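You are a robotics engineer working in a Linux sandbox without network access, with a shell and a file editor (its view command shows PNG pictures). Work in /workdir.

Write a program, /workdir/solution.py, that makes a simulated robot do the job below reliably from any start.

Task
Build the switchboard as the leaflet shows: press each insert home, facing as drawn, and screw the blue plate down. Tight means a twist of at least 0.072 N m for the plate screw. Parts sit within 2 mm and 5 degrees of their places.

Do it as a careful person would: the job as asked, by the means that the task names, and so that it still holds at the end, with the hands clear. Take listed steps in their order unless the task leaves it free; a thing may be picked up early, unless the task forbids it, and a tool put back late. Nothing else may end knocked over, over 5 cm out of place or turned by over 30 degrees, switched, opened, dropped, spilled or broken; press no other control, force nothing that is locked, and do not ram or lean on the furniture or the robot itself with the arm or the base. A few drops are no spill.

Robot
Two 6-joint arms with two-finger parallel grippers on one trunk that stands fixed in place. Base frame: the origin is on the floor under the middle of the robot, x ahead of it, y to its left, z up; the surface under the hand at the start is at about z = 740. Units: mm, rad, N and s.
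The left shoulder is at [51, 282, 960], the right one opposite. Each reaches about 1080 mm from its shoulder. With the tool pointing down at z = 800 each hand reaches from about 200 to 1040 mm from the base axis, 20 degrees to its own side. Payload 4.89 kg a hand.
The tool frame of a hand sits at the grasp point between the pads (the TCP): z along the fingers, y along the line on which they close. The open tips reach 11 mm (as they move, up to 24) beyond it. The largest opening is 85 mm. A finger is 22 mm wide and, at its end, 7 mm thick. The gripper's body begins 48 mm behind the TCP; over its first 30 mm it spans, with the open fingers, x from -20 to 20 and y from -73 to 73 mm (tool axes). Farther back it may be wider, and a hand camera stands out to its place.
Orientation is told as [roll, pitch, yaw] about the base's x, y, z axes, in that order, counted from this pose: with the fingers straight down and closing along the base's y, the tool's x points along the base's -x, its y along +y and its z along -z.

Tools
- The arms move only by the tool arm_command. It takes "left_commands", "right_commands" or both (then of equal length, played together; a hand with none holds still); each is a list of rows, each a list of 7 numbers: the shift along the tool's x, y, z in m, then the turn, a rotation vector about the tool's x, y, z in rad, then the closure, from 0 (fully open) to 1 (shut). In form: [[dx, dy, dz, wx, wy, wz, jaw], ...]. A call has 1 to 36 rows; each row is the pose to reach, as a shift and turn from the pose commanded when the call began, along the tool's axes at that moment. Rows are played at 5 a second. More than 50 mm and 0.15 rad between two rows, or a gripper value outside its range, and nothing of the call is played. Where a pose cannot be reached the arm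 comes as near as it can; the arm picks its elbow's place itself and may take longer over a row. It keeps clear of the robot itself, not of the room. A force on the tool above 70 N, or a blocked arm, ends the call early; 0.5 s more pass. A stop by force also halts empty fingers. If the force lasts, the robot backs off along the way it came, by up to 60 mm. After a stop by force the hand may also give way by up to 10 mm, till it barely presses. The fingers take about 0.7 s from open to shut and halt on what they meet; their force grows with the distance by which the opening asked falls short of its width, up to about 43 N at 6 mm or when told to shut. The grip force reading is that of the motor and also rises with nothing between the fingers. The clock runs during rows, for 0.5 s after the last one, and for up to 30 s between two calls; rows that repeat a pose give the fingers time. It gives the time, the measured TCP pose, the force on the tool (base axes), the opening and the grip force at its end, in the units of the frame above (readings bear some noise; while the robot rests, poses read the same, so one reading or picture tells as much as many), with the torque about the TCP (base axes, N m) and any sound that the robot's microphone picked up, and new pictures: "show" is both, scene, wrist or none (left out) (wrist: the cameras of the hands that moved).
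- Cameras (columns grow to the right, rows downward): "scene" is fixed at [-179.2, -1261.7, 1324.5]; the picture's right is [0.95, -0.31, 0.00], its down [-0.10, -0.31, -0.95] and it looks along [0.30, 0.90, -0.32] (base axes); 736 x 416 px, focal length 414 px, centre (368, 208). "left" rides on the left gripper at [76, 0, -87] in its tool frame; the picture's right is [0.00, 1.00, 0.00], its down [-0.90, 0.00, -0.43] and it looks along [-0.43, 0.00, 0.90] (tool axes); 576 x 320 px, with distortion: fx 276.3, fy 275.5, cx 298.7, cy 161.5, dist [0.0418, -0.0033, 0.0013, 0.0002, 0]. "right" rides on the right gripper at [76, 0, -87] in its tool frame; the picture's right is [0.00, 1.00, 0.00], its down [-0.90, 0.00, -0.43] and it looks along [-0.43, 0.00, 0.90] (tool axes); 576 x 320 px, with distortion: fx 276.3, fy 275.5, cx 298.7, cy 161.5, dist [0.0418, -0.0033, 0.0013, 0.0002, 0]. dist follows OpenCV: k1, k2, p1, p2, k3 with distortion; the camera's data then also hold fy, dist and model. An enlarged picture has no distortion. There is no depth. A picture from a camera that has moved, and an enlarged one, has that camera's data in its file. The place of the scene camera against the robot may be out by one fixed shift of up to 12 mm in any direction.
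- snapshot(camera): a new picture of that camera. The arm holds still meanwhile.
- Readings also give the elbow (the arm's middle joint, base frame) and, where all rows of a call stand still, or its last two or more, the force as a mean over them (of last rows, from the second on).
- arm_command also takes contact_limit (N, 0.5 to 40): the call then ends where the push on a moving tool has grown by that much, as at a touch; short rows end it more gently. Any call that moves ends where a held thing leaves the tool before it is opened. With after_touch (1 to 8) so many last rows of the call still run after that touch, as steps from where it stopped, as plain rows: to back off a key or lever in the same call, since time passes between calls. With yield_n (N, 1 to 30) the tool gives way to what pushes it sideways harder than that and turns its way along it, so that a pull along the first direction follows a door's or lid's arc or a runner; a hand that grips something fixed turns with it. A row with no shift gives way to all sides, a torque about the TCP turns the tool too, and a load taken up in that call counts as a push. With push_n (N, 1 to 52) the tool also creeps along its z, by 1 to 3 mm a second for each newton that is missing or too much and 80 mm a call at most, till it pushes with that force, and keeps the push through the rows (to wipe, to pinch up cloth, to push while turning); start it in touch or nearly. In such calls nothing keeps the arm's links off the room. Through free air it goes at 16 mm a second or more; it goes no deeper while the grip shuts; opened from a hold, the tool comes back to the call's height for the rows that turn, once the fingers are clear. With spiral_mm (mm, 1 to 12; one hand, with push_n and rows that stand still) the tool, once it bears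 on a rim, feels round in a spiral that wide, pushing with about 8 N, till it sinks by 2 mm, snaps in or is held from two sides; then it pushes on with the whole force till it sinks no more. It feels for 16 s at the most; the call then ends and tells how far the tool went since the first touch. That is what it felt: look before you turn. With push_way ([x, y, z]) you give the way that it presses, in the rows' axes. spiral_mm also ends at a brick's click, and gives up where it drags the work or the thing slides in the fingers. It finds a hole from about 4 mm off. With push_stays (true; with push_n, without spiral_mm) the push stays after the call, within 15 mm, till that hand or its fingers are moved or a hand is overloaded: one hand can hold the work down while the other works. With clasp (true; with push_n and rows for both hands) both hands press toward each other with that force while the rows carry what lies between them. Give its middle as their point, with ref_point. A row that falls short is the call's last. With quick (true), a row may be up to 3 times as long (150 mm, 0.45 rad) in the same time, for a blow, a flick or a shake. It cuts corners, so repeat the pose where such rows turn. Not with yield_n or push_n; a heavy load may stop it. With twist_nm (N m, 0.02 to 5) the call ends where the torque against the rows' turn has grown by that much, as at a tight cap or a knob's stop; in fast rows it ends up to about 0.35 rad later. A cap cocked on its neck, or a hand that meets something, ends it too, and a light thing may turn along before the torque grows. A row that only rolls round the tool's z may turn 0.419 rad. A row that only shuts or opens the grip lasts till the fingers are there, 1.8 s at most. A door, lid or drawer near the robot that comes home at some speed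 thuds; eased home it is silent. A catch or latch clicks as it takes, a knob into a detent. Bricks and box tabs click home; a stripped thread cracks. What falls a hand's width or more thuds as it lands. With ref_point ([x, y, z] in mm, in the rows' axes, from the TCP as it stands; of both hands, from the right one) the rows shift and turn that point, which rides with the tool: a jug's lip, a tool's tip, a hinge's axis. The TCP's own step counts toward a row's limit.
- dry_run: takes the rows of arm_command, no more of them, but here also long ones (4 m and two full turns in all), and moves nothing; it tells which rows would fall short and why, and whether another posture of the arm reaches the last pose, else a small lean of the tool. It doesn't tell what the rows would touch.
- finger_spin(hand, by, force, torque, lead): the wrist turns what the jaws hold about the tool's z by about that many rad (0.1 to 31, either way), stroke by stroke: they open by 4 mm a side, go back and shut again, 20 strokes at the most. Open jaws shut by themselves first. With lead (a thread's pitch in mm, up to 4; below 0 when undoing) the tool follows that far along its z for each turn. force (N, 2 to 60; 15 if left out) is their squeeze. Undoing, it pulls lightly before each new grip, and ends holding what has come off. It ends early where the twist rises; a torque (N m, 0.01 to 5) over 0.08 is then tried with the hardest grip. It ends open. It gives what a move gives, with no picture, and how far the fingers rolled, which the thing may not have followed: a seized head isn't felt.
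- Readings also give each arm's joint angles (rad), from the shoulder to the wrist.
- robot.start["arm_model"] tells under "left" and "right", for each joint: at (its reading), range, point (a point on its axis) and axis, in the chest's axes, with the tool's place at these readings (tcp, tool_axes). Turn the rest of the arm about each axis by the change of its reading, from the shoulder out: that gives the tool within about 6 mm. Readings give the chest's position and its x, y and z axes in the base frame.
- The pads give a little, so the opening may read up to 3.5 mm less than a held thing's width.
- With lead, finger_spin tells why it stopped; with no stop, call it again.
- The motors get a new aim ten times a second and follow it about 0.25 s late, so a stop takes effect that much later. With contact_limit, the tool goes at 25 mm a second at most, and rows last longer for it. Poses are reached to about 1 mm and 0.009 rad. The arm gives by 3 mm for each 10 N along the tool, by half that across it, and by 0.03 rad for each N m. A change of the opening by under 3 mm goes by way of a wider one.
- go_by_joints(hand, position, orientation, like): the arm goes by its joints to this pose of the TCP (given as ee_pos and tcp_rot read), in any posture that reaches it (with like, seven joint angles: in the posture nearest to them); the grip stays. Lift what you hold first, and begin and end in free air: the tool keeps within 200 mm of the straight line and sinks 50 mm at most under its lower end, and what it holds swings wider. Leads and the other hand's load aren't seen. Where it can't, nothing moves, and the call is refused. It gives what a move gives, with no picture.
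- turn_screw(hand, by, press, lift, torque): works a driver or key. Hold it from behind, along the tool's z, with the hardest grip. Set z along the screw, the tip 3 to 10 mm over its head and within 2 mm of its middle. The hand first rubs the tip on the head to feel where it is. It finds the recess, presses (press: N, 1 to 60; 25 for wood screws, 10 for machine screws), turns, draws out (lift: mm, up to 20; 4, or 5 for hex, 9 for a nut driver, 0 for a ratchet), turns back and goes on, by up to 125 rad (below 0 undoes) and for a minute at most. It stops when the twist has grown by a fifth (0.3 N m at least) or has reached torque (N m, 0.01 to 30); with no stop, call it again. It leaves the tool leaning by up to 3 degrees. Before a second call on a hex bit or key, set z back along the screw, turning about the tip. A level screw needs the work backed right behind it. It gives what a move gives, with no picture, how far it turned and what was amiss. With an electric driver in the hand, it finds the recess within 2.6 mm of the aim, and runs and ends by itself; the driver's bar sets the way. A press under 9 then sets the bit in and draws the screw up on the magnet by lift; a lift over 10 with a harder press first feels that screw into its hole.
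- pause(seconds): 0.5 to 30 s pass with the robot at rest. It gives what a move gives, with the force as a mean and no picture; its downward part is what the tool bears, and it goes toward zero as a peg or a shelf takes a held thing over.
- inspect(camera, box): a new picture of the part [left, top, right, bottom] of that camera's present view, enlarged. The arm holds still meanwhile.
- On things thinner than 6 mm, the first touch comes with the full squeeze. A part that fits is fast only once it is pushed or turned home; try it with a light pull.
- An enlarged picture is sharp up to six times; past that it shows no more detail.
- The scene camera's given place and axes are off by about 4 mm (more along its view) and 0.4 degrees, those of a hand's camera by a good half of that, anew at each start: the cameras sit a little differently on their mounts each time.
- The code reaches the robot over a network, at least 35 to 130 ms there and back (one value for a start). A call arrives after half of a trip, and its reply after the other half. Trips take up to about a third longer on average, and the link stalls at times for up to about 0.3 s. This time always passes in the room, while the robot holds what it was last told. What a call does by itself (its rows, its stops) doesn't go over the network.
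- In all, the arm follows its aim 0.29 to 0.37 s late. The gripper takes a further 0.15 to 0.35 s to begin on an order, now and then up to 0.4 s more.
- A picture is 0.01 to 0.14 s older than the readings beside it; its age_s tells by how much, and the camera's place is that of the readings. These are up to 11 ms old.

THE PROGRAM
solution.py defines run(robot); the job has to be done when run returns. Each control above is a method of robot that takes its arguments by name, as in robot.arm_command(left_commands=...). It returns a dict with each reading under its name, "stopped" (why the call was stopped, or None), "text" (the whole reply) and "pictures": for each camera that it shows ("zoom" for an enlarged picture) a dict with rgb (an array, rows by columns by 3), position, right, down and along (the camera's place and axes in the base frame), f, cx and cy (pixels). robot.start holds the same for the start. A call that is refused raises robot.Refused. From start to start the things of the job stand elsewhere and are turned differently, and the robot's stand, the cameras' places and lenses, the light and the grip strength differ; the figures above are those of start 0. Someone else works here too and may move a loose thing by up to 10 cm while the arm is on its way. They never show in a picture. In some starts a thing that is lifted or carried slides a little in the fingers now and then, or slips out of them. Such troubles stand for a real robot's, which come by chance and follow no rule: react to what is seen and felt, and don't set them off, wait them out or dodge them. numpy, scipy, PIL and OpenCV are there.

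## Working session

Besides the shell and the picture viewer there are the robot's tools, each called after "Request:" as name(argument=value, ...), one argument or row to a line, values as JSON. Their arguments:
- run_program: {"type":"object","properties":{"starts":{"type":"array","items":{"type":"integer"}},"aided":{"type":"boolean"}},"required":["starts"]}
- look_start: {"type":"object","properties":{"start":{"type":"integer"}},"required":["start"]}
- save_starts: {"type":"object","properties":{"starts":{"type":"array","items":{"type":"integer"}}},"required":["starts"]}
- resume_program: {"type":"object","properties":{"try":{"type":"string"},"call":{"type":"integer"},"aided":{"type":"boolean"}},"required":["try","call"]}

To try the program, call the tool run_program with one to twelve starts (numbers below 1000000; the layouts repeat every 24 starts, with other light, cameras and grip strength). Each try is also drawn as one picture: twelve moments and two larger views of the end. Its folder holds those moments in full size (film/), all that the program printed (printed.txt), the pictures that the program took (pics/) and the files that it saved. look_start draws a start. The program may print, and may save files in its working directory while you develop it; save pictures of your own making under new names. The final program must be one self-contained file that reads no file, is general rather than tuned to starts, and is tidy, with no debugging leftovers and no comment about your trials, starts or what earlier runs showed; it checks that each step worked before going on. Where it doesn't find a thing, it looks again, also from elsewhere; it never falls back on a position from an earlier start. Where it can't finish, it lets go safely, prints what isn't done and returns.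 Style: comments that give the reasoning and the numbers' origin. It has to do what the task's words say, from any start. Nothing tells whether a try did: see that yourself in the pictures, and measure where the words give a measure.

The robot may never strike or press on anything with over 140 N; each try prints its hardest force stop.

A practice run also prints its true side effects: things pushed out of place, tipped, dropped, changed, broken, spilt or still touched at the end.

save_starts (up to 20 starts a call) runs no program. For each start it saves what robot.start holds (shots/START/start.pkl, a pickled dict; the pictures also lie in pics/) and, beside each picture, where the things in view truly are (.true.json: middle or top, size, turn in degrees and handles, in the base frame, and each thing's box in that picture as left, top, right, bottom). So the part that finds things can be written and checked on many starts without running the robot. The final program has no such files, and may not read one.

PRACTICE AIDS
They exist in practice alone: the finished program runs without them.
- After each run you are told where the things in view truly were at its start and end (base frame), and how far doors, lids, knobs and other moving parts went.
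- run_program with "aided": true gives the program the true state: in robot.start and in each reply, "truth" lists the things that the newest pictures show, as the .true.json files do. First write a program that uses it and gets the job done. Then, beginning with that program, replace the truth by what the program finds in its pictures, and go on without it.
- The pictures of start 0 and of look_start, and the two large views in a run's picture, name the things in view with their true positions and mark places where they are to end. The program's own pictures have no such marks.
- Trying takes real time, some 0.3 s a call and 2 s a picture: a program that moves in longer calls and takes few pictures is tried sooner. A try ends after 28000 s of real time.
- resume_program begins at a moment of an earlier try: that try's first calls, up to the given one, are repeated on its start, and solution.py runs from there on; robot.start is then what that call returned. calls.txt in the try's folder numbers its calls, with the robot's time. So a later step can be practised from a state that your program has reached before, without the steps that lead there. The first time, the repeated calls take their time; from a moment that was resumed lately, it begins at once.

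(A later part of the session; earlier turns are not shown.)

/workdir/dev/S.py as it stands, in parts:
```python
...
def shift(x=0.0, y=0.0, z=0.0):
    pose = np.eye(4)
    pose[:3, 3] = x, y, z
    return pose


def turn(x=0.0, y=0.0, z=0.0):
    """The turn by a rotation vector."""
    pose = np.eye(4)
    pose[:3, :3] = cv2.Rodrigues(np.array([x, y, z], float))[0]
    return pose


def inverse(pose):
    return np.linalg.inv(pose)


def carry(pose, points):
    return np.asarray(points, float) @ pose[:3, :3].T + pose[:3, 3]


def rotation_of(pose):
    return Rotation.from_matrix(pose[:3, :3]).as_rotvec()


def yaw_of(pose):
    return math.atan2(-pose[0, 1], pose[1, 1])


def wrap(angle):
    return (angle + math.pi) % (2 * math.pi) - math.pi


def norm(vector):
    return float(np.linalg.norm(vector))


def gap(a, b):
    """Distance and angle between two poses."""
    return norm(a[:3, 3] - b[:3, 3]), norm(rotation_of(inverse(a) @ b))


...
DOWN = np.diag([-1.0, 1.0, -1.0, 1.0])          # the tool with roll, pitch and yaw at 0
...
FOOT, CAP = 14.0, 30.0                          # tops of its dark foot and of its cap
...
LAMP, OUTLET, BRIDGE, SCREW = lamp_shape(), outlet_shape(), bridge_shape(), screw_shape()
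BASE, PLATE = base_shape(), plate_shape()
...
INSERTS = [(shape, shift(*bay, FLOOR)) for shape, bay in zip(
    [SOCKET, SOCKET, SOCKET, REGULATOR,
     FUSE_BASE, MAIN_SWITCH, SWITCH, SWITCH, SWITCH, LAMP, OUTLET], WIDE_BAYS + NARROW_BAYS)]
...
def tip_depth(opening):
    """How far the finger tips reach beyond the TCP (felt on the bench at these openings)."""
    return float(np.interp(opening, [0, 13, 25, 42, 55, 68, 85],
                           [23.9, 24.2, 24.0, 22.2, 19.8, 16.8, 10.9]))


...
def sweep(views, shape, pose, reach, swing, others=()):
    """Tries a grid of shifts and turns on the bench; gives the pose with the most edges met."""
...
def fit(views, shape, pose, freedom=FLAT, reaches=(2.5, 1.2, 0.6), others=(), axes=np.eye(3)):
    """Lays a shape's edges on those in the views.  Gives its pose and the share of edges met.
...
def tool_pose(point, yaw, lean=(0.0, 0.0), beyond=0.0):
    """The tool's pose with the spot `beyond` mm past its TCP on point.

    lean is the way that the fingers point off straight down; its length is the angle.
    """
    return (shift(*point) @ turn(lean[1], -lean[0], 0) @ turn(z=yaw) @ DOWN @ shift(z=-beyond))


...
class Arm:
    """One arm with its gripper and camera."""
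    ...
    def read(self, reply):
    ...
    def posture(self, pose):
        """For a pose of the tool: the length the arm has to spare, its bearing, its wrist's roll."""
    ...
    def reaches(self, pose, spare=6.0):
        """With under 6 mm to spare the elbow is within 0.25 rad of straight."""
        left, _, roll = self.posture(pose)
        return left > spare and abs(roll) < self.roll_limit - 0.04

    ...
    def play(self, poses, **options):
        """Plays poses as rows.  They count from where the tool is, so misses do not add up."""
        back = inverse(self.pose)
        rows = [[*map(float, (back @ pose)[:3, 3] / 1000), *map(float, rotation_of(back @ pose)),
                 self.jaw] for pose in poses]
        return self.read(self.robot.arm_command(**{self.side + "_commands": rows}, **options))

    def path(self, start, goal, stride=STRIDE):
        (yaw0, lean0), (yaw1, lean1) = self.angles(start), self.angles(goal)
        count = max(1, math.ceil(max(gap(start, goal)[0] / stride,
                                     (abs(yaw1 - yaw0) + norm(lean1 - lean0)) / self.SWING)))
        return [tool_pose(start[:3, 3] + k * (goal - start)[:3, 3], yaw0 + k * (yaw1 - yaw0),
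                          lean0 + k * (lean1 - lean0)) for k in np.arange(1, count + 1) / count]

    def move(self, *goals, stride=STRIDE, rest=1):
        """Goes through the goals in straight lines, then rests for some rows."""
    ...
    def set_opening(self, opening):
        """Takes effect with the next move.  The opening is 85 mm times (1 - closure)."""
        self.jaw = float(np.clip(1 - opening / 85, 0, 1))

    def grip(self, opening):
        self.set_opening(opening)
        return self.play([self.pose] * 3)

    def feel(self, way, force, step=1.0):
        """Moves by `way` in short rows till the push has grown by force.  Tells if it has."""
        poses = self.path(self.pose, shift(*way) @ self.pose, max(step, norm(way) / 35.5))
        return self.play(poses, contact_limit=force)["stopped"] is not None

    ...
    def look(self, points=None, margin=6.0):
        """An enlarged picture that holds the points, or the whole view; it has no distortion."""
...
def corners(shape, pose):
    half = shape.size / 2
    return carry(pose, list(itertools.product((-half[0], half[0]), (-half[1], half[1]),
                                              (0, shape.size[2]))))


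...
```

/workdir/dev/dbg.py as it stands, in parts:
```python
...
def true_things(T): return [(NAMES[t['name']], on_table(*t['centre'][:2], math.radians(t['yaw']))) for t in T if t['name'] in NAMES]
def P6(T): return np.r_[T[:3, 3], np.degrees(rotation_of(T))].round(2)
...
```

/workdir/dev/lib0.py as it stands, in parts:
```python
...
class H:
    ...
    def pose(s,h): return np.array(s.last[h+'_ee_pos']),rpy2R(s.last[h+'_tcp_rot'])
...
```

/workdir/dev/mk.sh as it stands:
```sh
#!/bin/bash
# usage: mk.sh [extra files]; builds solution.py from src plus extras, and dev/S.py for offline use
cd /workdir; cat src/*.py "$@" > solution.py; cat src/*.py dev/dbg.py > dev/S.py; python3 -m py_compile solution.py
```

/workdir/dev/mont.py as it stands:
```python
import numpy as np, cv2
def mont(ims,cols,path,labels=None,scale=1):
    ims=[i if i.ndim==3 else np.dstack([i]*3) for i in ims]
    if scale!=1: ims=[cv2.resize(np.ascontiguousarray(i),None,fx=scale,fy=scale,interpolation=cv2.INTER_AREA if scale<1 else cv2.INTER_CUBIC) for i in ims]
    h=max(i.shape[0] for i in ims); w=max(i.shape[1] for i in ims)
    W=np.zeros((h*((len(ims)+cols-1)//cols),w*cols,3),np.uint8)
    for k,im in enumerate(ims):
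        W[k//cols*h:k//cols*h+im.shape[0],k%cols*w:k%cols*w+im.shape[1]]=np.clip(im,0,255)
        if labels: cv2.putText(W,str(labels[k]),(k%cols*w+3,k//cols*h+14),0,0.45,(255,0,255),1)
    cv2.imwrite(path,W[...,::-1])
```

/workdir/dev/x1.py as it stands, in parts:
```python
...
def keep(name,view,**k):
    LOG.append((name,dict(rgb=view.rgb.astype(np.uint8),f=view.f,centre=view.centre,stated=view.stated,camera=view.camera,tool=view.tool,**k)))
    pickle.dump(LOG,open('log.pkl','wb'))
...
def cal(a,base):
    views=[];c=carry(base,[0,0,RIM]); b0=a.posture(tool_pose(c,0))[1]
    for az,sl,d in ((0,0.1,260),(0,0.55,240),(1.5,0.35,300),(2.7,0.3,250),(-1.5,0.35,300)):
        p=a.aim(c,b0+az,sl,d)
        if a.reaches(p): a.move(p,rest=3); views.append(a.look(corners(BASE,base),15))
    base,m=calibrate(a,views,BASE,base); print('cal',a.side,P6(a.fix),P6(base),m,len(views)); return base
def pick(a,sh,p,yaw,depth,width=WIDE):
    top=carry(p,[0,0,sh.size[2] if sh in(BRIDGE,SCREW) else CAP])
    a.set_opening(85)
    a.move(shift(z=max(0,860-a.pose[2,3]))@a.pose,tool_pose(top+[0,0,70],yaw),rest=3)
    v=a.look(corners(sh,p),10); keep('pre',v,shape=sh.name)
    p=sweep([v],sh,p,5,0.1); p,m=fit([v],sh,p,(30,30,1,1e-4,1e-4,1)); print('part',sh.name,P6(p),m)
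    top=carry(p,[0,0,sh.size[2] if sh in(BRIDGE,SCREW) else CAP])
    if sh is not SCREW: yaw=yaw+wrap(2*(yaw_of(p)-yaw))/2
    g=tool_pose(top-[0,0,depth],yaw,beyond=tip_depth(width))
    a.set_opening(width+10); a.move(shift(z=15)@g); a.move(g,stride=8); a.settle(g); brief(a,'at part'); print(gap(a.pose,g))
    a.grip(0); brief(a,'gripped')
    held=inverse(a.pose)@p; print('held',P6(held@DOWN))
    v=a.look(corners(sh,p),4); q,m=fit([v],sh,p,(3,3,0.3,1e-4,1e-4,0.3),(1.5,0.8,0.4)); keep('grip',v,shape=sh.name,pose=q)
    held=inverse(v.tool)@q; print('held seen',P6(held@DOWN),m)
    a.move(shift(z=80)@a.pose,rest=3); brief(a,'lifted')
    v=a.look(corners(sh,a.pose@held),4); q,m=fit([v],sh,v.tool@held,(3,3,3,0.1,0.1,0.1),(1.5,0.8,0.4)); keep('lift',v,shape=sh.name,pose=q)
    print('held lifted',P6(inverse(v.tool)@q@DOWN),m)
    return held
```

View /workdir/v/a.png

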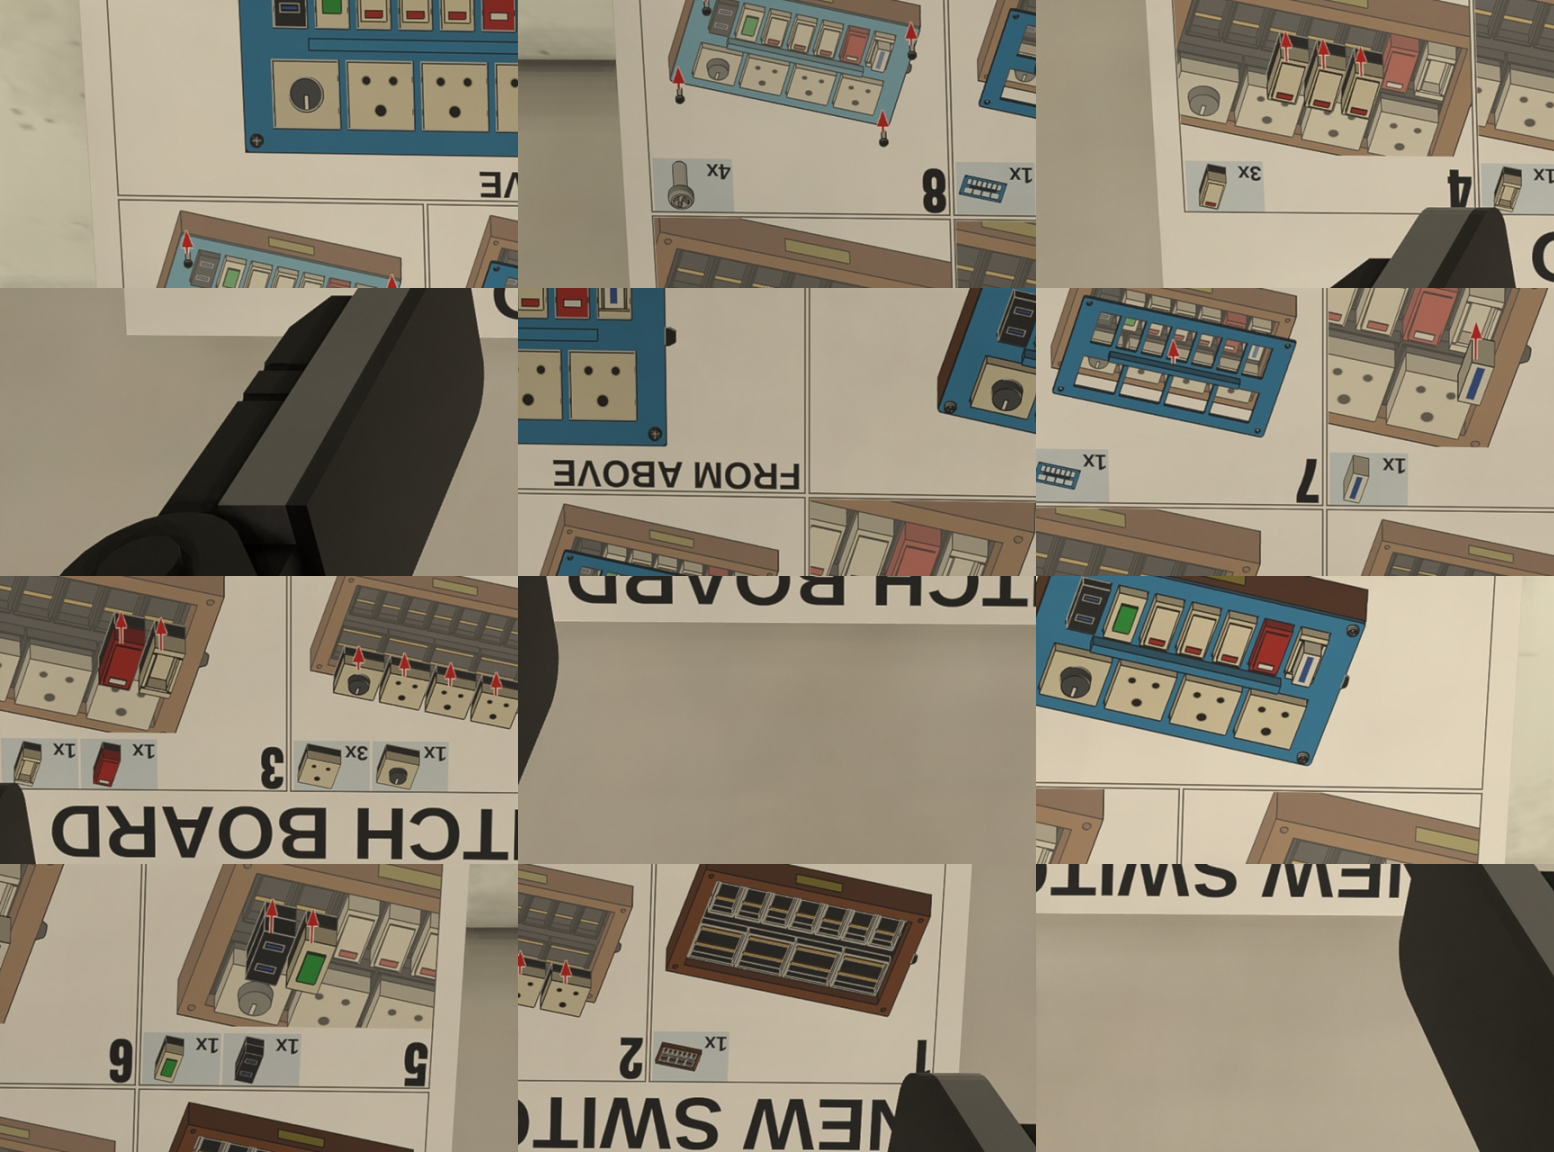

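View /workdir/v/b.png

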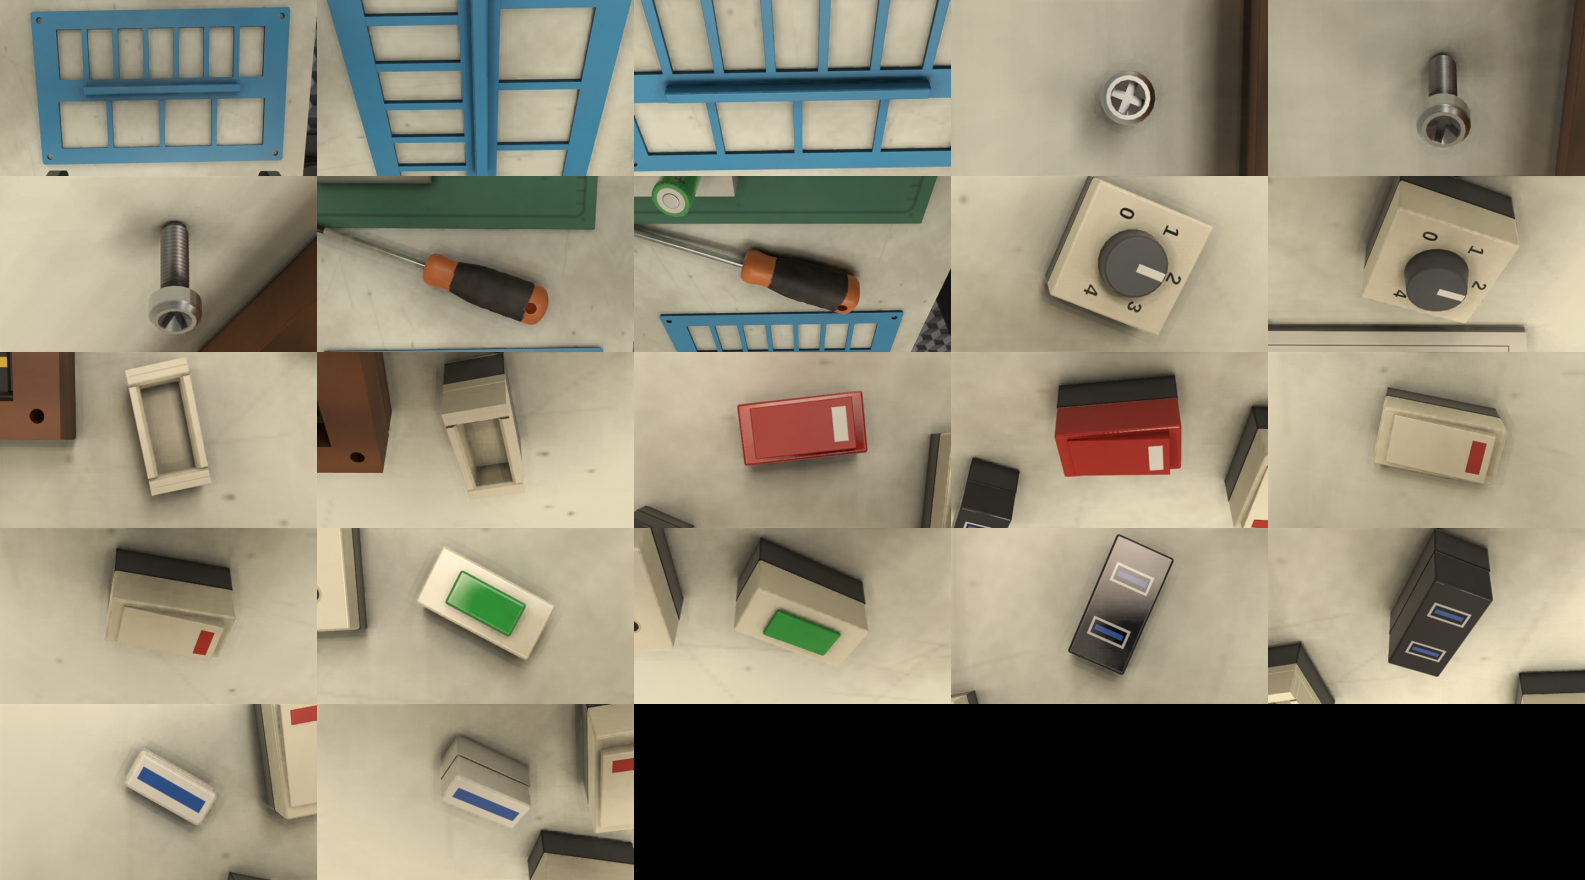

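```bash
cd /workdir && cat > dev/x4.py <<'EOF'

def servo(a,goal,within=0.3,swing=0.004,tries=8,gain=0.7):
    errs=[]
    for k in range(tries):
        d=(goal-a.pose)[:3,3]; r=rotation_of(goal@inverse(a.pose))
        errs.append((round(norm(d[:2]),2),round(float(r[2])*1000)))
        if norm(d[:2])<within and abs(d[2])<0.7 and abs(r[2])<swing: break
        p=shift(*(a.pose[:3,3]+gain*d))@turn(*(r*[0.3,0.3,gain]))@shift(*-a.pose[:3,3])@a.pose
        a.play([p]*2)
    print('  servo',errs)
def heard(a): return [l for l in a.reply['text'].split('\n') if l.startswith('heard')]
def pick2(a,sh,p,depth,others):
    H=sh.size[2] if sh in(BRIDGE,SCREW) else CAP; width=sh.size[1]
    yaw=wrap(2*yaw_of(p))/2
    top=carry(p,[0,0,H]); a.set_opening(85)
    a.move(shift(z=max(0,860-a.pose[2,3]))@a.pose,tool_pose(top+[0,0,70],yaw),rest=3)
    v=a.look(corners(sh,p),10)
    p=sweep([v],sh,p,5,0.1); p,m=fit([v],sh,p,(30,30,1,1e-4,1e-4,1)); print('part',sh.name,P6(p),m); keep('pre',v,shape=sh.name,pose=p,opening=a.opening)
    if m<0.4: return None
    top=carry(p,[0,0,H]); yaw=yaw+wrap(2*(yaw_of(p)-yaw))/2
    g=tool_pose(top-[0,0,depth],yaw,beyond=tip_depth(width))
    a.set_opening(width+10); a.move(shift(z=15)@g); a.move(g,stride=8,rest=2); servo(a,g,0.6,0.02)
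    v2=a.look(corners(sh,p),4); q,m=fit([v,v2],sh,p,(3,3,1,1e-4,1e-4,0.1),(1.5,0.8,0.4)); keep('at',v2,shape=sh.name,pose=q,opening=a.opening); print('  both',P6(q),m)
    a.grip(0); print('  gripped',a.opening)
    if a.opening<width-4: return None
    held=inverse(a.pose)@q; print('  held',P6(held@DOWN))
    v=a.look(corners(sh,q),4); q,m=fit([v],sh,q,(0.3,1,0.3,1e-4,1e-4,0.03),(1.5,0.8,0.4),axes=q[:3,:3]); keep('grip',v,shape=sh.name,pose=q,opening=a.opening)
    held=inverse(v.tool)@q; print('  held seen',P6(held@DOWN),m)
    a.move(shift(z=70)@a.pose,rest=3)
    return held
def run(robot):
    T=true_things(robot.start['truth'])
    L,R=Arm(robot,'left'),Arm(robot,'right')
    R.move(tool_pose([450,-560,1050],0))
    base=cal(L,T[0][1]); a=L; placed=[]
    for sh,seat in INSERTS:
        k=[i for i,t in enumerate(T) if t[0] is sh][0]; p=T.pop(k)[1]
        for _ in range(3):
            held=pick2(a,sh,p,7.5,[])
            if held is not None: break
            a.set_opening(85); a.move(shift(z=150)@a.pose,rest=3); tr=true_things(robot.snapshot(camera='left')['truth'])
            p=min([t[1] for t in tr if t[0] is sh],key=lambda q:gap(q,p)[0]); print('  moved to',P6(p))
        goal=base@seat@inverse(held)
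        if sh.facings==2 and not a.reaches(goal,0): seat=seat@turn(z=math.pi); goal=base@seat@inverse(held)
        if not a.reaches(goal): print('  no reach',a.posture(goal))
        others=[(s,base@q) for s,q in placed]
        a.move(shift(z=75)@goal,rest=3); v=a.look(); b,m=fit([v],BASE,base,(30,30,1,1e-4,1e-4,1),others=others+[(sh,v.tool@held)]); keep('over',v,pose=b,opening=a.opening,held=held); print('  base',P6(b),m)
        goal=b@seat@inverse(held)
        a.move(shift(z=18)@goal,stride=20,rest=2); v2=a.look(); b,m=fit([v,v2],BASE,b,(3,3,1,1e-4,1e-4,0.1),(1.2,0.6),others=others+[(sh,v2.tool@held)]); keep('hover',v2,pose=b,opening=a.opening,held=held); print('  base',P6(b),m)
        v=a.look(corners(sh,a.pose@held),4); keep('inhand',v,shape=sh.name,pose=v.tool@held,opening=a.opening)
        goal=b@seat@inverse(held); base=b
        a.move(shift(z=13)@goal,stride=3); servo(a,shift(z=13)@goal); f0=a.force.copy()
        for i in range(3):
            d=goal[2,3]-a.pose[2,3]-5
            st=a.feel([0,0,d],10); print('  down',st,a.pose[:3,3]-goal[:3,3],a.force-f0,a.torque,heard(a))
            if a.pose[2,3]-goal[2,3]<1.5: break
        keep('in',a.look(),pose=b,opening=a.opening,held=held)
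        a.move(shift(z=(a.force-f0)[2]*0.3)@a.pose)
        a.grip(sh.size[1]+6); a.move(shift(z=70)@a.pose,rest=3)
        v=a.look(corners(sh,b@seat),10); keep('done',v,shape=sh.name,pose=b@seat,opening=a.opening)
        placed.append((sh,seat))
    a.move(tool_pose([450,560,1050],0))
EOF
python3 - <<'EOF'
import re
s=open('/workdir/dev/x1.py').read()
s=s[:s.index('def pick(')]
open('/workdir/dev/x1.py','w').write(s)
EOF
dev/mk.sh dev/dbg.py dev/x1.py dev/x4.py
```

```text
(no output)
```

Request:
run_program(
  starts=[1],
  aided=true,
)

```text
start 1: the program crashed; ended at 107 s after 74 calls; force stops 0; side effects: none; picture: runs/010_start1/film.png
truly, at the start (base frame, mm): wooden switchboard base middle [592.0, -133.0, 757.0], turned -91.0 degrees; blue face plate middle [543.0, -389.0, 746.0], turned 1.0 degrees; three pin socket middle [682.0, 158.0, 755.0], turned -177.0 degrees; three pin socket middle [609.0, 305.0, 755.0], turned -45.0 degrees; three pin socket middle [722.0, -217.0, 755.0], turned 103.0 degrees; iron regulator middle [799.0, 10.0, 759.0], turned -22.0 degrees; fuse base middle [664.0, 26.0, 755.0], turned -78.0 degrees; red main switch middle [550.0, 158.0, 757.0], turned 6.0 degrees; cream switch middle [909.0, 206.0, 757.0], turned -12.0 degrees; cream switch middle [841.0, 208.0, 757.0], turned 100.0 degrees; cream switch middle [575.0, 221.0, 757.0], turned -94.0 degrees; green pilot lamp middle [695.0, 230.0, 756.0], turned 152.0 degrees; black charging outlet middle [605.0, 93.0, 755.0], turned -114.0 degrees; white fuse bridge middle [855.0, 160.0, 752.0], turned 150.0 degrees; plate screw middle [598.0, -277.0, 750.0], turned -112.0 degrees; plate screw middle [512.0, 82.0, 750.0], turned -143.0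 degrees
truly, at the end (base frame, mm): wooden switchboard base middle [593.0, -133.0, 757.0], turned -91.0 degrees; blue face plate middle [543.0, -389.0, 746.0], turned 1.0 degrees; three pin socket middle [627.0, -56.0, 769.0], turned -91.0 degrees; three pin socket middle [627.0, -108.0, 770.0], turned -91.0 degrees; three pin socket middle [700.0, -281.0, 755.0], turned 104.0 degrees; iron regulator middle [799.0, 10.0, 759.0], turned -22.0 degrees; fuse base middle [664.0, 26.0, 755.0], turned -78.0 degrees; red main switch middle [550.0, 158.0, 757.0], turned 6.0 degrees; cream switch middle [909.0, 206.0, 757.0], turned -12.0 degrees; cream switch middle [841.0, 208.0, 757.0], turned 100.0 degrees; cream switch middle [575.0, 221.0, 757.0], turned -94.0 degrees; green pilot lamp middle [695.0, 230.0, 756.0], turned 152.0 degrees; black charging outlet middle [605.0, 93.0, 755.0], turned -114.0 degrees; white fuse bridge middle [855.0, 160.0, 752.0], turned 150.0 degrees; plate screw middle [598.0, -277.0, 750.0], turned -112.0 degrees; plate screw middle [435.0, -219.0, 750.0], turned 25.0 degrees
cal left [-2.86  3.68  7.4  -0.02  0.01  0.18] [ 592.42 -133.38  740.      0.      0.    -90.71] 0.9824561403508771 5
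part socket [ 682.66  158.47  740.01    0.     -0.   -177.28] 0.8583333333333333
  servo [(0.58, 1)]
  both [ 682.66  158.29  740.12    0.     -0.   -177.31] 0.7899159663865546
  gripped 44.7
  held [  0.41   0.53  44.67   0.18   0.45 179.89]
  held seen [   0.05    0.04   44.48   -0.08   -0.51 -179.95] 0.7286821705426356
  base [ 592.26 -133.53  740.25    0.      0.    -90.76] 0.9114583333333334
  base [ 592.14 -133.47  740.09    0.      0.    -90.79] 0.8115501519756839
  servo [(0.57, -1), (0.57, -1), (0.62, -1), (0.66, -1), (0.52, -1), (0.69, -1), (0.87, -1), (1.0, -1)]
  down True [ 0.4   0.93 11.03] [0.9 0.1 1.7] [ 0.02 -0.02  0.03] []
  down True [0.3  1.03 3.03] [1.5 1.3 1.4] [0.   0.11 0.04] ['heard: snap']
  down True [0.3  1.03 3.03] [1.8 0.1 0.4] [-0.02  0.14  0.01] []
part socket [608.66 303.61 739.89   0.     0.   -44.85] 0.8916666666666667
  servo [(0.74, -4), (0.74, -4), (0.4, 4)]
  both [608.57 303.6  740.36   0.     0.   -44.88] 0.8649789029535865
  gripped 44.8
  held [ 0.52 -0.1  44.44 -0.17  0.   -0.21]
  held seen [ 0.68 -0.98 44.33 -0.19 -0.01  0.32] 0.84375
  base [ 592.45 -133.67  740.23    0.      0.    -90.79] 0.8776595744680851
  base [ 592.5  -133.73  740.2     0.      0.    -90.81] 0.726775956284153
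  servo [(0.31, -3), (0.31, -3), (0.71, -3), (0.29, 6), (0.29, 6), (0.29, -3)]
  down True [-0.59  0.02  7.98] [-1.1  1.1  2.2] [-0.07  0.04 -0.05] []
  down True [-0.49 -0.08  8.08] [-0.7  0.3  2.8] [-0.02  0.    0.  ] []
  down True [-0.29 -0.28  8.18] [-2.8  0.4  2.9] [ 0.01  0.12 -0.05] []
part socket [ 726.   -220.5   740.      0.      0.     97.27] 0.0
Traceback (most recent call last):
  File "solution.py", line 764, in run
    a.set_opening(85); a.move(shift(z=150)@a.pose,rest=3); tr=true_things(robot.snapshot(camera='left')['truth'])
                       ~~~~~~^^^^^^^^^^^^^^^^^^^^^^^^^^^^
  File "solution.py", line 601, in move
    raise Trouble(f"the {self.side} arm stopped short ({stopped})")
<run_path>.Trouble: the left arm stopped short (None)
```

```bash
cd /workdir && grep -n "down\|eased" runs/007_start1/printed.txt | sed -n '1,50p' | sed -E 's/\] \[ *[0-9. -]+\] F/] F/' | cut -c1-130; python3 -c "
import pickle,sys
sys.path.insert(0,'dev')
from mont import mont
L=pickle.load(open('runs/010_start1/log.pkl','rb'))
mont([l[1]['rgb'] for l in L[:16]],4,'v/a.png',labels=[l[0] for l in L],scale=0.7)
"
```

```text
12:down [-0.16 -0.06 15.12] F [-0.3  0.2 -0.2] T [ 0.01 -0.01  0.02] w 44.7 21.0 []
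13:down [-0.16 -0.06 14.02] F [ 0.2 -0.5  0.5] T [-0.01  0.   -0.02] w 44.7 21.7 []
14:down [-0.26  0.14 12.72] F [ 0.1 -0.1 -0.8] T [0.02 0.03 0.  ] w 44.7 21.8 []
15:down [-0.26  0.14 12.82] F [-1.6 -0.2  0. ] T [ 0.04 -0.01 -0.03] w 44.7 21.6 []
16:down [ 0.84 -0.06 10.62] F [-0.5 -0.3 -0.2] T [-0.01 -0.06  0.03] w 44.7 21.6 []
17:down [ 0.74 -0.06 10.02] F [ 0.   0.8 -0.7] T [-0.02  0.01  0.01] w 44.7 22.4 []
18:down [ 0.74 -0.06  9.82] F [ 0.1 -0.1 -0.1] T [ 0.    0.   -0.01] w 44.7 22.1 []
19:down [ 0.64 -0.06  9.02] F [0.5 0.3 0.2] T [ 0.01 -0.03 -0.01] w 44.7 21.9 []
20:down [0.24 0.64 8.72] F [-0.9  1.1  1.5] T [ 0.   -0.07  0.03] w 44.7 22.1 []
21:down [0.04 0.84 8.02] F [-0.9  2.   4.4] T [-0.02 -0.09 -0.01] w 44.7 22.0 []
22:down [0.24 0.84 7.92] F [-1.1  3.9  4.5] T [ 0.03 -0.03  0.05] w 44.7 22.1 []
23:down [0.44 1.04 7.72] F [-2.2  4.5  6.1] T [ 0.05 -0.04  0.05] w 44.7 21.5 []
24:down [0.34 1.34 7.52] F [0.3 5.2 7.7] T [-0.02 -0.03  0.05] w 44.7 21.8 []
25:down [0.34 1.04 1.62] F [-0.1  3.  -0.9] T [0.13 0.02 0.1 ] w 44.7 21.4 []
26:down [0.34 0.74 1.72] F [-0.1  2.9  0.3] T [ 0.11 -0.05  0.06] w 44.7 22.2 []
27:down [0.34 0.24 0.92] F [-0.5  2.8  0.6] T [0.09 0.   0.05] w 44.7 21.8 []
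28:down [-0.06  0.34  0.72] F [1.3 0.5 3.2] T [ 0.05 -0.05  0.05] w 44.7 22.1 []
29:down [0.14 0.24 0.72] F [-0.7  3.1  3.9] T [0.14 0.   0.06] w 44.7 21.7 []
30:down [ 0.54  0.34 -0.08] F [0.6 2.7 4.5] T [ 0.05 -0.07  0.06] w 44.7 21.8 ['heard: snap']
31:down [ 0.54  0.24 -0.08] F [-0.6  4.8  6.5] T [0.   0.01 0.04] w 44.7 21.9 []
32:down [ 0.54  0.24 -0.08] F [-2.2  2.9 10.5] T [0.08 0.05 0.07] w 44.7 21.7 []
33:down [ 0.54  0.24 -0.08] F [-2.4  2.5  9.7] T [0.09 0.03 0.06] w 44.7 22.2 []
34:eased [627.5 -55.9 797.8] F [-0.8  2.9  6.4] T [0.1  0.   0.02] w 44.7 21.7 []
46:down [ 0.87  0.   14.63] F [ 0.9  0.6 -0.4] T [ 0.    0.02 -0.01] w 44.9 22.1 []
47:down [ 0.67 -1.1  13.53] F [-0.8 -0.5  0.4] T [-0.01  0.01 -0.02] w 44.9 21.0 []
48:down [ 0.77 -0.1  12.53] F [ 0.  -0.6  0.8] T [0.04 0.   0.01] w 44.9 22.1 []
49:down [ 0.67  0.   11.53] F [ 0.7  0.2 -0.3] T [0.   0.01 0.01] w 44.9 21.4 []
50:down [ 0.47 -1.   10.53] F [ 0.2 -0.2 -0.5] T [0.   0.06 0.02] w 44.9 21.8 []
51:down [ 0.57 -0.8  10.13] F [0.2 0.5 1.8] T [ 0.01 -0.03  0.01] w 44.9 22.0 []
52:down [ 0.67 -0.6   9.93] F [0.1 0.9 3. ] T [ 0.01 -0.04  0.03] w 44.9 21.9 []
53:down [ 0.67 -0.3   9.53] F [-0.7  1.6  4.3] T [ 0.03 -0.05  0.05] w 44.9 21.6 []
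54:down [ 0.37 -0.1   9.23] F [-1.4  2.2  7.5] T [ 0.06 -0.05  0.04] w 44.9 22.0 []
55:down [0.27 0.   9.13] F [-1.7  1.5  9.4] T [ 0.05 -0.06  0.04] w 44.9 22.6 []
56:down [0.17 0.1  8.93] F [-2.3  3.3  9.2] T [ 0.09 -0.04  0.02] w 44.9 21.7 []
57:down [-0.03  0.2   8.83] F [-2.9  2.9 11.4] T [ 0.05 -0.03 -0.03] w 44.9 21.3 []
58:down [-0.03  0.2   8.63] F [-2.8  6.1 13.7] T [ 0.14 -0.04 -0.01] w 44.9 22.1 []
59:down [-0.23  0.3   8.43] F [-3.6  5.5 16.2] T [ 0.16  0.   -0.03] w 44.9 22.1 []
60:down [-0.23  0.4   8.23] F [-5.8  7.4 18.8] T [ 0.19  0.09 -0.06] w 44.9 21.6 []
61:down [ 0.37 -0.3   0.43] F [-2.1  3.2  4. ] T [ 0.06  0.07 -0.03] w 44.9 21.6 ['heard: snap']
62:down [ 0.27 -0.3   0.43] F [-1.   1.7  6.4] T [ 0.05  0.08 -0.02] w 44.9 22.1 []
63:down [ 0.37 -0.3   0.43] F [-1.4  1.8  6.6] T [ 0.06  0.07 -0.03] w 44.9 21.8 []
64:down [ 0.37 -0.3   0.43] F [-1.9  2.9  9.2] T [0.09 0.1  0.  ] w 44.9 22.4 []
65:down [ 0.37 -0.3   0.43] F [-2.1  2.4 12. ] T [0.12 0.11 0.01] w 44.9 21.8 []
66:down [ 0.37 -0.3   0.43] F [-3.2  2.6 14.2] T [ 0.14  0.09 -0.02] w 44.9 22.1 []
67:down [ 0.37 -0.3   0.43] F [-2.8  3.6 14.3] T [0.12 0.19 0.06] w 44.9 21.6 []
68:eased [560.4 -77.1 796.6] F [-1.1  1.   5.4] T [ 0.05  0.09 -0.01] w 44.9 22.1 []
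80:down [-0.05  0.1  14.52] F [ 0.3 -0.4  0.1] T [0.02 0.   0.  ] w 0.1 17.4 []
81:down [-0.15  0.2  13.52] F [ 0.1 -0.5 -0.4] T [-0.03  0.   -0.04] w 0.1 17.4 []
82:down [-0.05  0.2  12.42] F [-0.6 -0.4 -0.4] T [-0.03  0.    0.  ] w 0.1 17.2 []
83:down [-0.15  0.2  11.62] F [ 0.   0.1 -0.5] T [ 0.01 -0.02  0.  ] w 0.1 17.4 []
```

View /workdir/v/a.png

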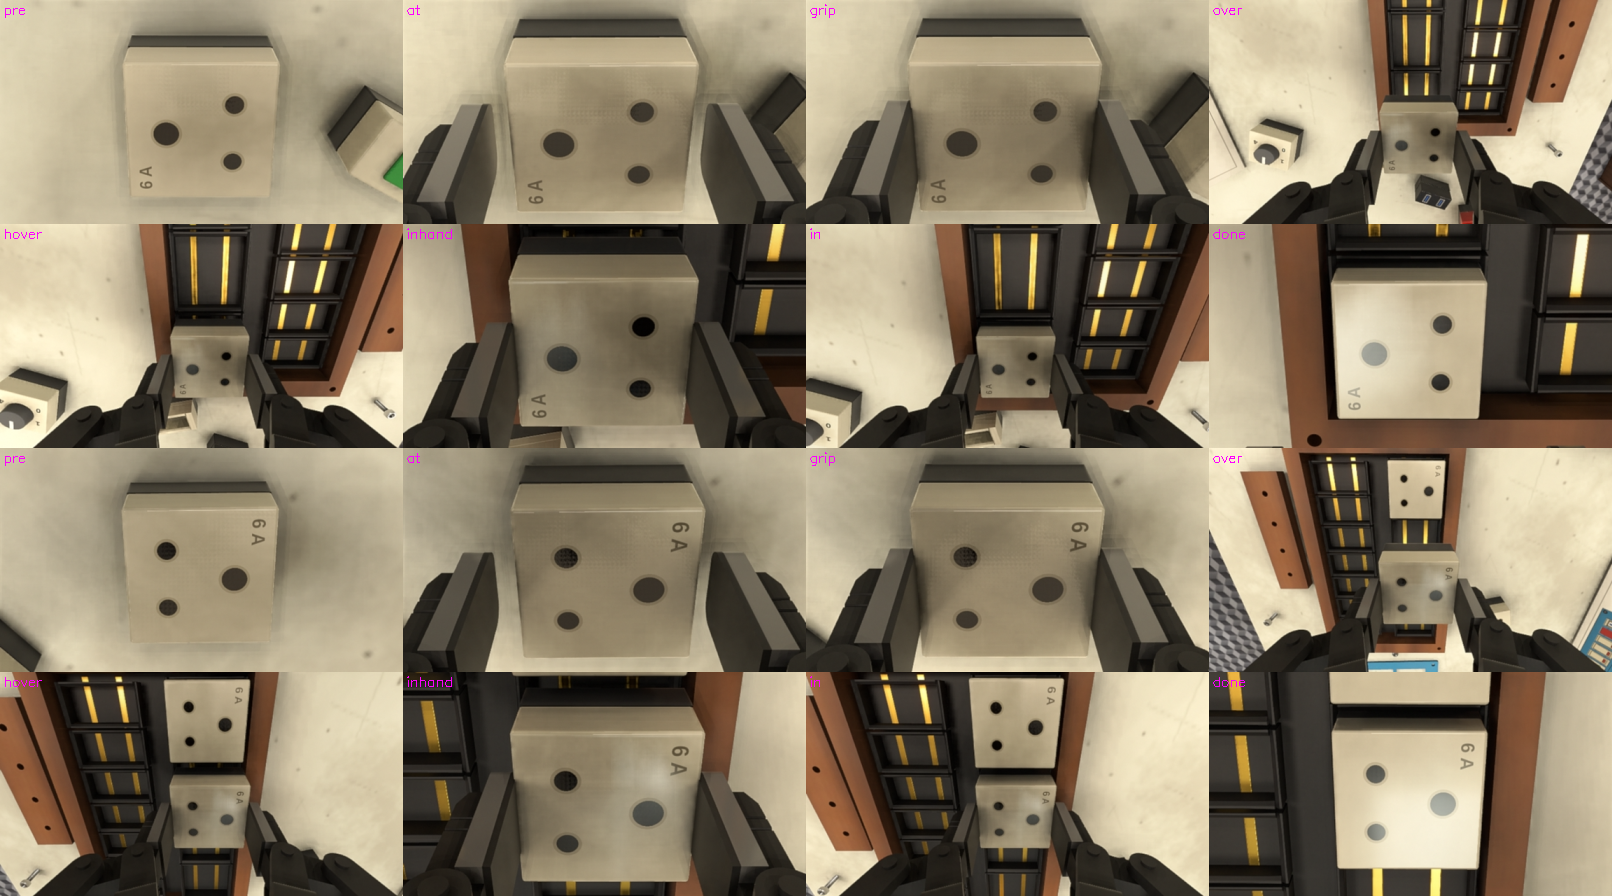

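```bash
cd /workdir && python3 - <<'EOF'
s=open('dev/x4.py').read()
s=s.replace("""    R.move(tool_pose([450,-560,1050],0))
    base=cal(L,T[0][1]); a=L; placed=[]
""","""    park=lambda a:(a.set_opening(85),a.move(shift(z=max(0,950-a.pose[2,3]))@a.pose,tool_pose([450,560*a.sign,1050],0)))
    park(L); base=cal(R,T[0][1]); park(R); base=cal(L,T[0][1]); a=L; placed=[]
""")
s=s.replace("""            held=pick2(""","""            n=L if p[1,3]>-200 else R
            if n is not a: park(a); a=n
            held=pick2(""")
s=s.replace("a.move(shift(z=150)@a.pose,rest=3); tr=true_things(robot.snapshot(camera='left')['truth'])","a.move(shift(z=80)@a.pose,rest=3); tr=true_things(robot.snapshot(camera=a.side)['truth'])")
a=s.index("        for i in range(3):\n            d=goal"); b=s.index("        keep('in'")
s=s[:a]+"""        for i in range(3):
            t0=a.reply['t']; a.play([a.pose]*12,push_n=12,yield_n=2); print('  down',a.reply['stopped'],round(a.reply['t']-t0,1),a.pose[:3,3]-goal[:3,3],1000*rotation_of(a.pose@inverse(goal)),a.force-f0,a.torque,heard(a))
            if a.pose[2,3]-goal[2,3]<1.5: break
        if not placed: print(a.reply['text'][-600:])
"""+s[b:]
s=s.replace("servo(a,shift(z=13)@goal)","servo(a,shift(z=13)@goal,0.5,0.008,4)")
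s=s.replace("    a.move(tool_pose([450,560,1050],0))","    park(a)")
s=s.replace("print('  servo',errs)","print('  servo',errs[-1],end=' ')").replace("; print('  both',P6(q),m)","").replace("; print('  base',P6(b),m)\n        goal=b@seat@inverse(held)\n        a.move(shift(z=18)","\n        goal=b@seat@inverse(held)\n        a.move(shift(z=18)").replace("; print('  held',P6(held@DOWN))","").replace("print('  gripped',a.opening)","print(a.opening,end=' ')")
open('dev/x4.py','w').write(s)
EOF
dev/mk.sh dev/dbg.py dev/x1.py dev/x4.py
```

```text
(no output)
```

Request:
run_program(
  starts=[1],
  aided=true,
)

```text
start 1: the program crashed; ended at 371 s after 263 calls; force stops 0; side effects: none; picture: runs/011_start1/film.png
truly, at the start (base frame, mm): wooden switchboard base middle [592.0, -133.0, 757.0], turned -91.0 degrees; blue face plate middle [543.0, -389.0, 746.0], turned 1.0 degrees; three pin socket middle [682.0, 158.0, 755.0], turned -177.0 degrees; three pin socket middle [609.0, 305.0, 755.0], turned -45.0 degrees; three pin socket middle [722.0, -217.0, 755.0], turned 103.0 degrees; iron regulator middle [799.0, 10.0, 759.0], turned -22.0 degrees; fuse base middle [664.0, 26.0, 755.0], turned -78.0 degrees; red main switch middle [550.0, 158.0, 757.0], turned 6.0 degrees; cream switch middle [909.0, 206.0, 757.0], turned -12.0 degrees; cream switch middle [841.0, 208.0, 757.0], turned 100.0 degrees; cream switch middle [575.0, 221.0, 757.0], turned -94.0 degrees; green pilot lamp middle [695.0, 230.0, 756.0], turned 152.0 degrees; black charging outlet middle [605.0, 93.0, 755.0], turned -114.0 degrees; white fuse bridge middle [855.0, 160.0, 752.0], turned 150.0 degrees; plate screw middle [598.0, -277.0, 750.0], turned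 -112.0 degrees; plate screw middle [512.0, 82.0, 750.0], turned -143.0 degrees
truly, at the end (base frame, mm): wooden switchboard base middle [591.0, -134.0, 757.0], turned -91.0 degrees; blue face plate middle [543.0, -389.0, 746.0], turned 1.0 degrees; three pin socket middle [626.0, -56.0, 769.0], turned -91.0 degrees; three pin socket middle [625.0, -108.0, 769.0], turned -91.0 degrees; three pin socket middle [625.0, -160.0, 769.0], turned -91.0 degrees; iron regulator middle [624.0, -212.0, 774.0], turned -91.0 degrees; fuse base middle [558.0, -47.0, 769.0], turned -90.0 degrees; red main switch middle [558.0, -76.0, 771.0], turned -91.0 degrees; cream switch middle [557.0, -105.0, 771.0], turned -90.0 degrees; cream switch middle [557.0, -134.0, 772.0], turned -91.0 degrees; cream switch middle [557.0, -163.0, 771.0], turned -91.0 degrees; green pilot lamp middle [557.0, -192.0, 770.0], turned -91.0 degrees; black charging outlet middle [490.0, 10.0, 751.0], turned -138.0 degrees; white fuse bridge middle [855.0, 160.0, 752.0], turned 150.0 degrees; plate screw middle [598.0, -277.0, 750.0], turned -112.0 degrees; plate screw middle [435.0, -219.0, 750.0], turned 25.0 degrees
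-0.9  9.7] [ 0.03  0.02 -0.01] ['heard: snap']
part cream switch [909.62 205.76 741.59   0.    -0.   -12.34] 0.8148148148148148
  servo (0.35, 1) 45.3   held seen [-0.67 -0.42 45.52  0.41 -0.09  0.15] 0.6302521008403361
  base [ 591.71 -134.97  740.18    0.      0.    -90.83] 0.8681818181818182
  servo (0.45, -7)   down None 3.0 [-0.23  0.29 -0.1 ] [-1.64  2.16  6.54] [ 0.4  2.2 12.3] [ 0.05 -0.07 -0.04] ['heard: snap']
part cream switch [841.61 206.75 740.85  -0.     0.   100.07] 0.8240740740740741
  servo (0.55, 3) 45.3   held seen [   0.     -0.77   45.      0.18    0.43 -179.46] 0.8303571428571429
  base [ 591.54 -134.79  740.39    0.      0.    -90.87] 0.9545454545454546
  servo (0.27, 1)   down None 3.0 [0.41 1.57 1.41] [-5.01  0.26  1.08] [ 1.7 -0.5  3.3] [ 0.02 -0.07 -0.01] []
part cream switch [574.15 220.5  741.39  -0.    -0.   -94.56] 0.8981481481481481
  servo (0.32, -5) 44.9   held seen [  -0.79   -0.41   43.32    0.14   -0.11 -179.76] 0.7477477477477478
  base [ 591.82 -135.03  740.41    0.      0.    -90.85] 0.952755905511811
  servo (0.31, 7)   down None 3.1 [0.28 1.05 1.48] [ 3.48 -2.84 -7.28] [ 0.6  0.8 11.1] [0.02 0.03 0.02] ['heard: snap']
part pilot lamp [695.53 229.11 739.38  -0.    -0.   151.96] 0.90625
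  servo (0.45, -2) 45.3   held seen [   0.39   -0.49   45.28   -0.05    0.24 -179.53] 0.8905109489051095
  base [ 591.7  -134.63  740.31    0.     -0.    -90.9 ] 0.9609120521172638
  servo (0.35, -3)   down None 3.1 [ 0.08  1.83 -1.19] [-0.61 -0.67  0.67] [ 0.2  3.  12. ] [ 0.1   0.09 -0.03] ['heard: snap']
part charging outlet [ 605.1    92.36  740.89    0.      0.   -114.27] 1.0
  servo (0.46, -3) 44.6   held seen [  -0.55   -0.53   45.1    -0.32   -0.09 -179.8 ] 0.9058823529411765
Traceback (most recent call last):
  File "solution.py", line 772, in run
    a.move(shift(z=75)@goal,rest=3); v=a.look(); b,m=fit([v],BASE,base,(30,30,1,1e-4,1e-4,1),others=others+[(sh,v.tool@held)]); keep('over',v,pose=b,opening=a.opening,held=held)
    ~~~~~~^^^^^^^^^^^^^^^^^^^^^^^^^
  File "solution.py", line 601, in move
    raise Trouble(f"the {self.side} arm stopped short ({stopped})")
<run_path>.Trouble: the left arm stopped short (stopped in row 9 (left hand): the held thing left the tool; the commanded pose is now the measured one)
```

```bash
cd /workdir && head -34 runs/011_start1/printed.txt | cut -c1-260; tail -4 runs/011_start1/calls.txt
```

```text
cal right [-2.65 -0.22 -1.99  0.04  0.17 -0.16] [ 592.95 -132.7   740.45    0.      0.    -90.6 ] 0.9709351305812974 5
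cal left [-2.27  3.78  7.26 -0.04 -0.16  0.38] [ 592.68 -133.39  740.23    0.      0.    -90.96] 0.9831858407079646 5
part socket [ 682.64  158.33  740.15    0.     -0.   -177.5 ] 0.8416666666666667
  servo (0.36, -3) 44.7   held seen [  -0.57   -0.04   44.06   -0.02   -0.04 -179.7 ] 0.7121212121212122
  base [ 591.86 -133.19  740.16    0.      0.    -91.02] 0.8157099697885196
  servo (0.28, 0)   down None 3.1 [-1.18  1.19  0.57] [-0.21 -0.53  3.89] [ 0.7  1.2 12.2] [ 0.07 -0.1   0.01] ['heard: snap']
7, 0.789, 0.0, 1.374, 2.164, 1.573, 2.079]
left_elbow: [319.1, 267.3, 1258.7]
right_ee_pos: [450.7, -559.6, 1049.7]
right_tcp_rot: [0.006, 0.002, -0.001]
right_ft_force: [-0.4, 0.3, 0.4]
right_mean force: [0.23, -0.07, -0.15]
right_ft_torque: [0.02, -0.02, 0.03]
right_gripper_width: 85.1
right_finger_force: 0.0
right_joint angles: [-0.674, -0.211, 0.0, 1.997, 1.78, 1.567, -0.672]
right_elbow: [-4.2, -357.9, 1374.9]
left joints allow a turn about the tool's z of: [5.061, -0.873]
chest position: [-0.2, 0.0, 960.0]
chest axes: [[1.0, 0.0, 0.0003], [0.0, 1.0, 0.0], [-0.0003, 0.0, 1.0]]
heard: snap
part socket [608.79 303.63 740.     0.     0.   -45.1 ] 0.875
  servo (0.11, -2) 44.8   held seen [-0.12 -0.85 44.48 -0.06 -0.15  0.39] 0.84251968503937
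  base [ 591.79 -133.94  740.41    0.      0.    -90.81] 0.7377049180327869
  servo (0.3, 5)   down None 3.1 [-1.26  0.63  0.01] [-1.67 -1.05 -1.73] [-2.3 -0.7 12. ] [0.1  0.11 0.02] ['heard: snap']
part socket [ 722.73 -217.72  740.28   -0.      0.    103.02] 0.8666666666666667
  servo (0.48, 7) 44.6   held seen [  -0.79    0.39   44.42   -0.09   -0.26 -179.93] 0.8384615384615385
  base [ 592.07 -133.29  740.45    0.      0.    -90.42] 0.8888888888888888
  servo (0.19, 1)   down None 3.0 [-1.23 -0.02  0.03] [ 0.99  0.87 -2.65] [-3.1 -2.  11.7] [0.14 0.09 0.01] ['heard: snap']
part regulator [799.78   9.74 738.8    0.    -0.   -22.45] 0.7910447761194029
  servo (0.27, -3) 45.0   held seen [-0.54 -0.39 44.75  0.01 -0.07  0.26] 0.6891891891891891
  base [ 592.25 -134.48  740.67    0.      0.    -90.89] 0.7956204379562044
  servo (0.13, 5)   down None 3.0 [-0.33 -0.59 -2.41] [ 0.75  2.14 -3.16] [-1.6  0.6 12. ] [-0.12 -0.02  0.  ] ['heard: snap']
part fuse base [664.67  24.77 737.21  -0.    -0.   -78.51] 0.7792207792207793
260 366.5 s arm_command
261 366.6 s inspect
262 368.4 s arm_command
263 370.6 s arm_command
```

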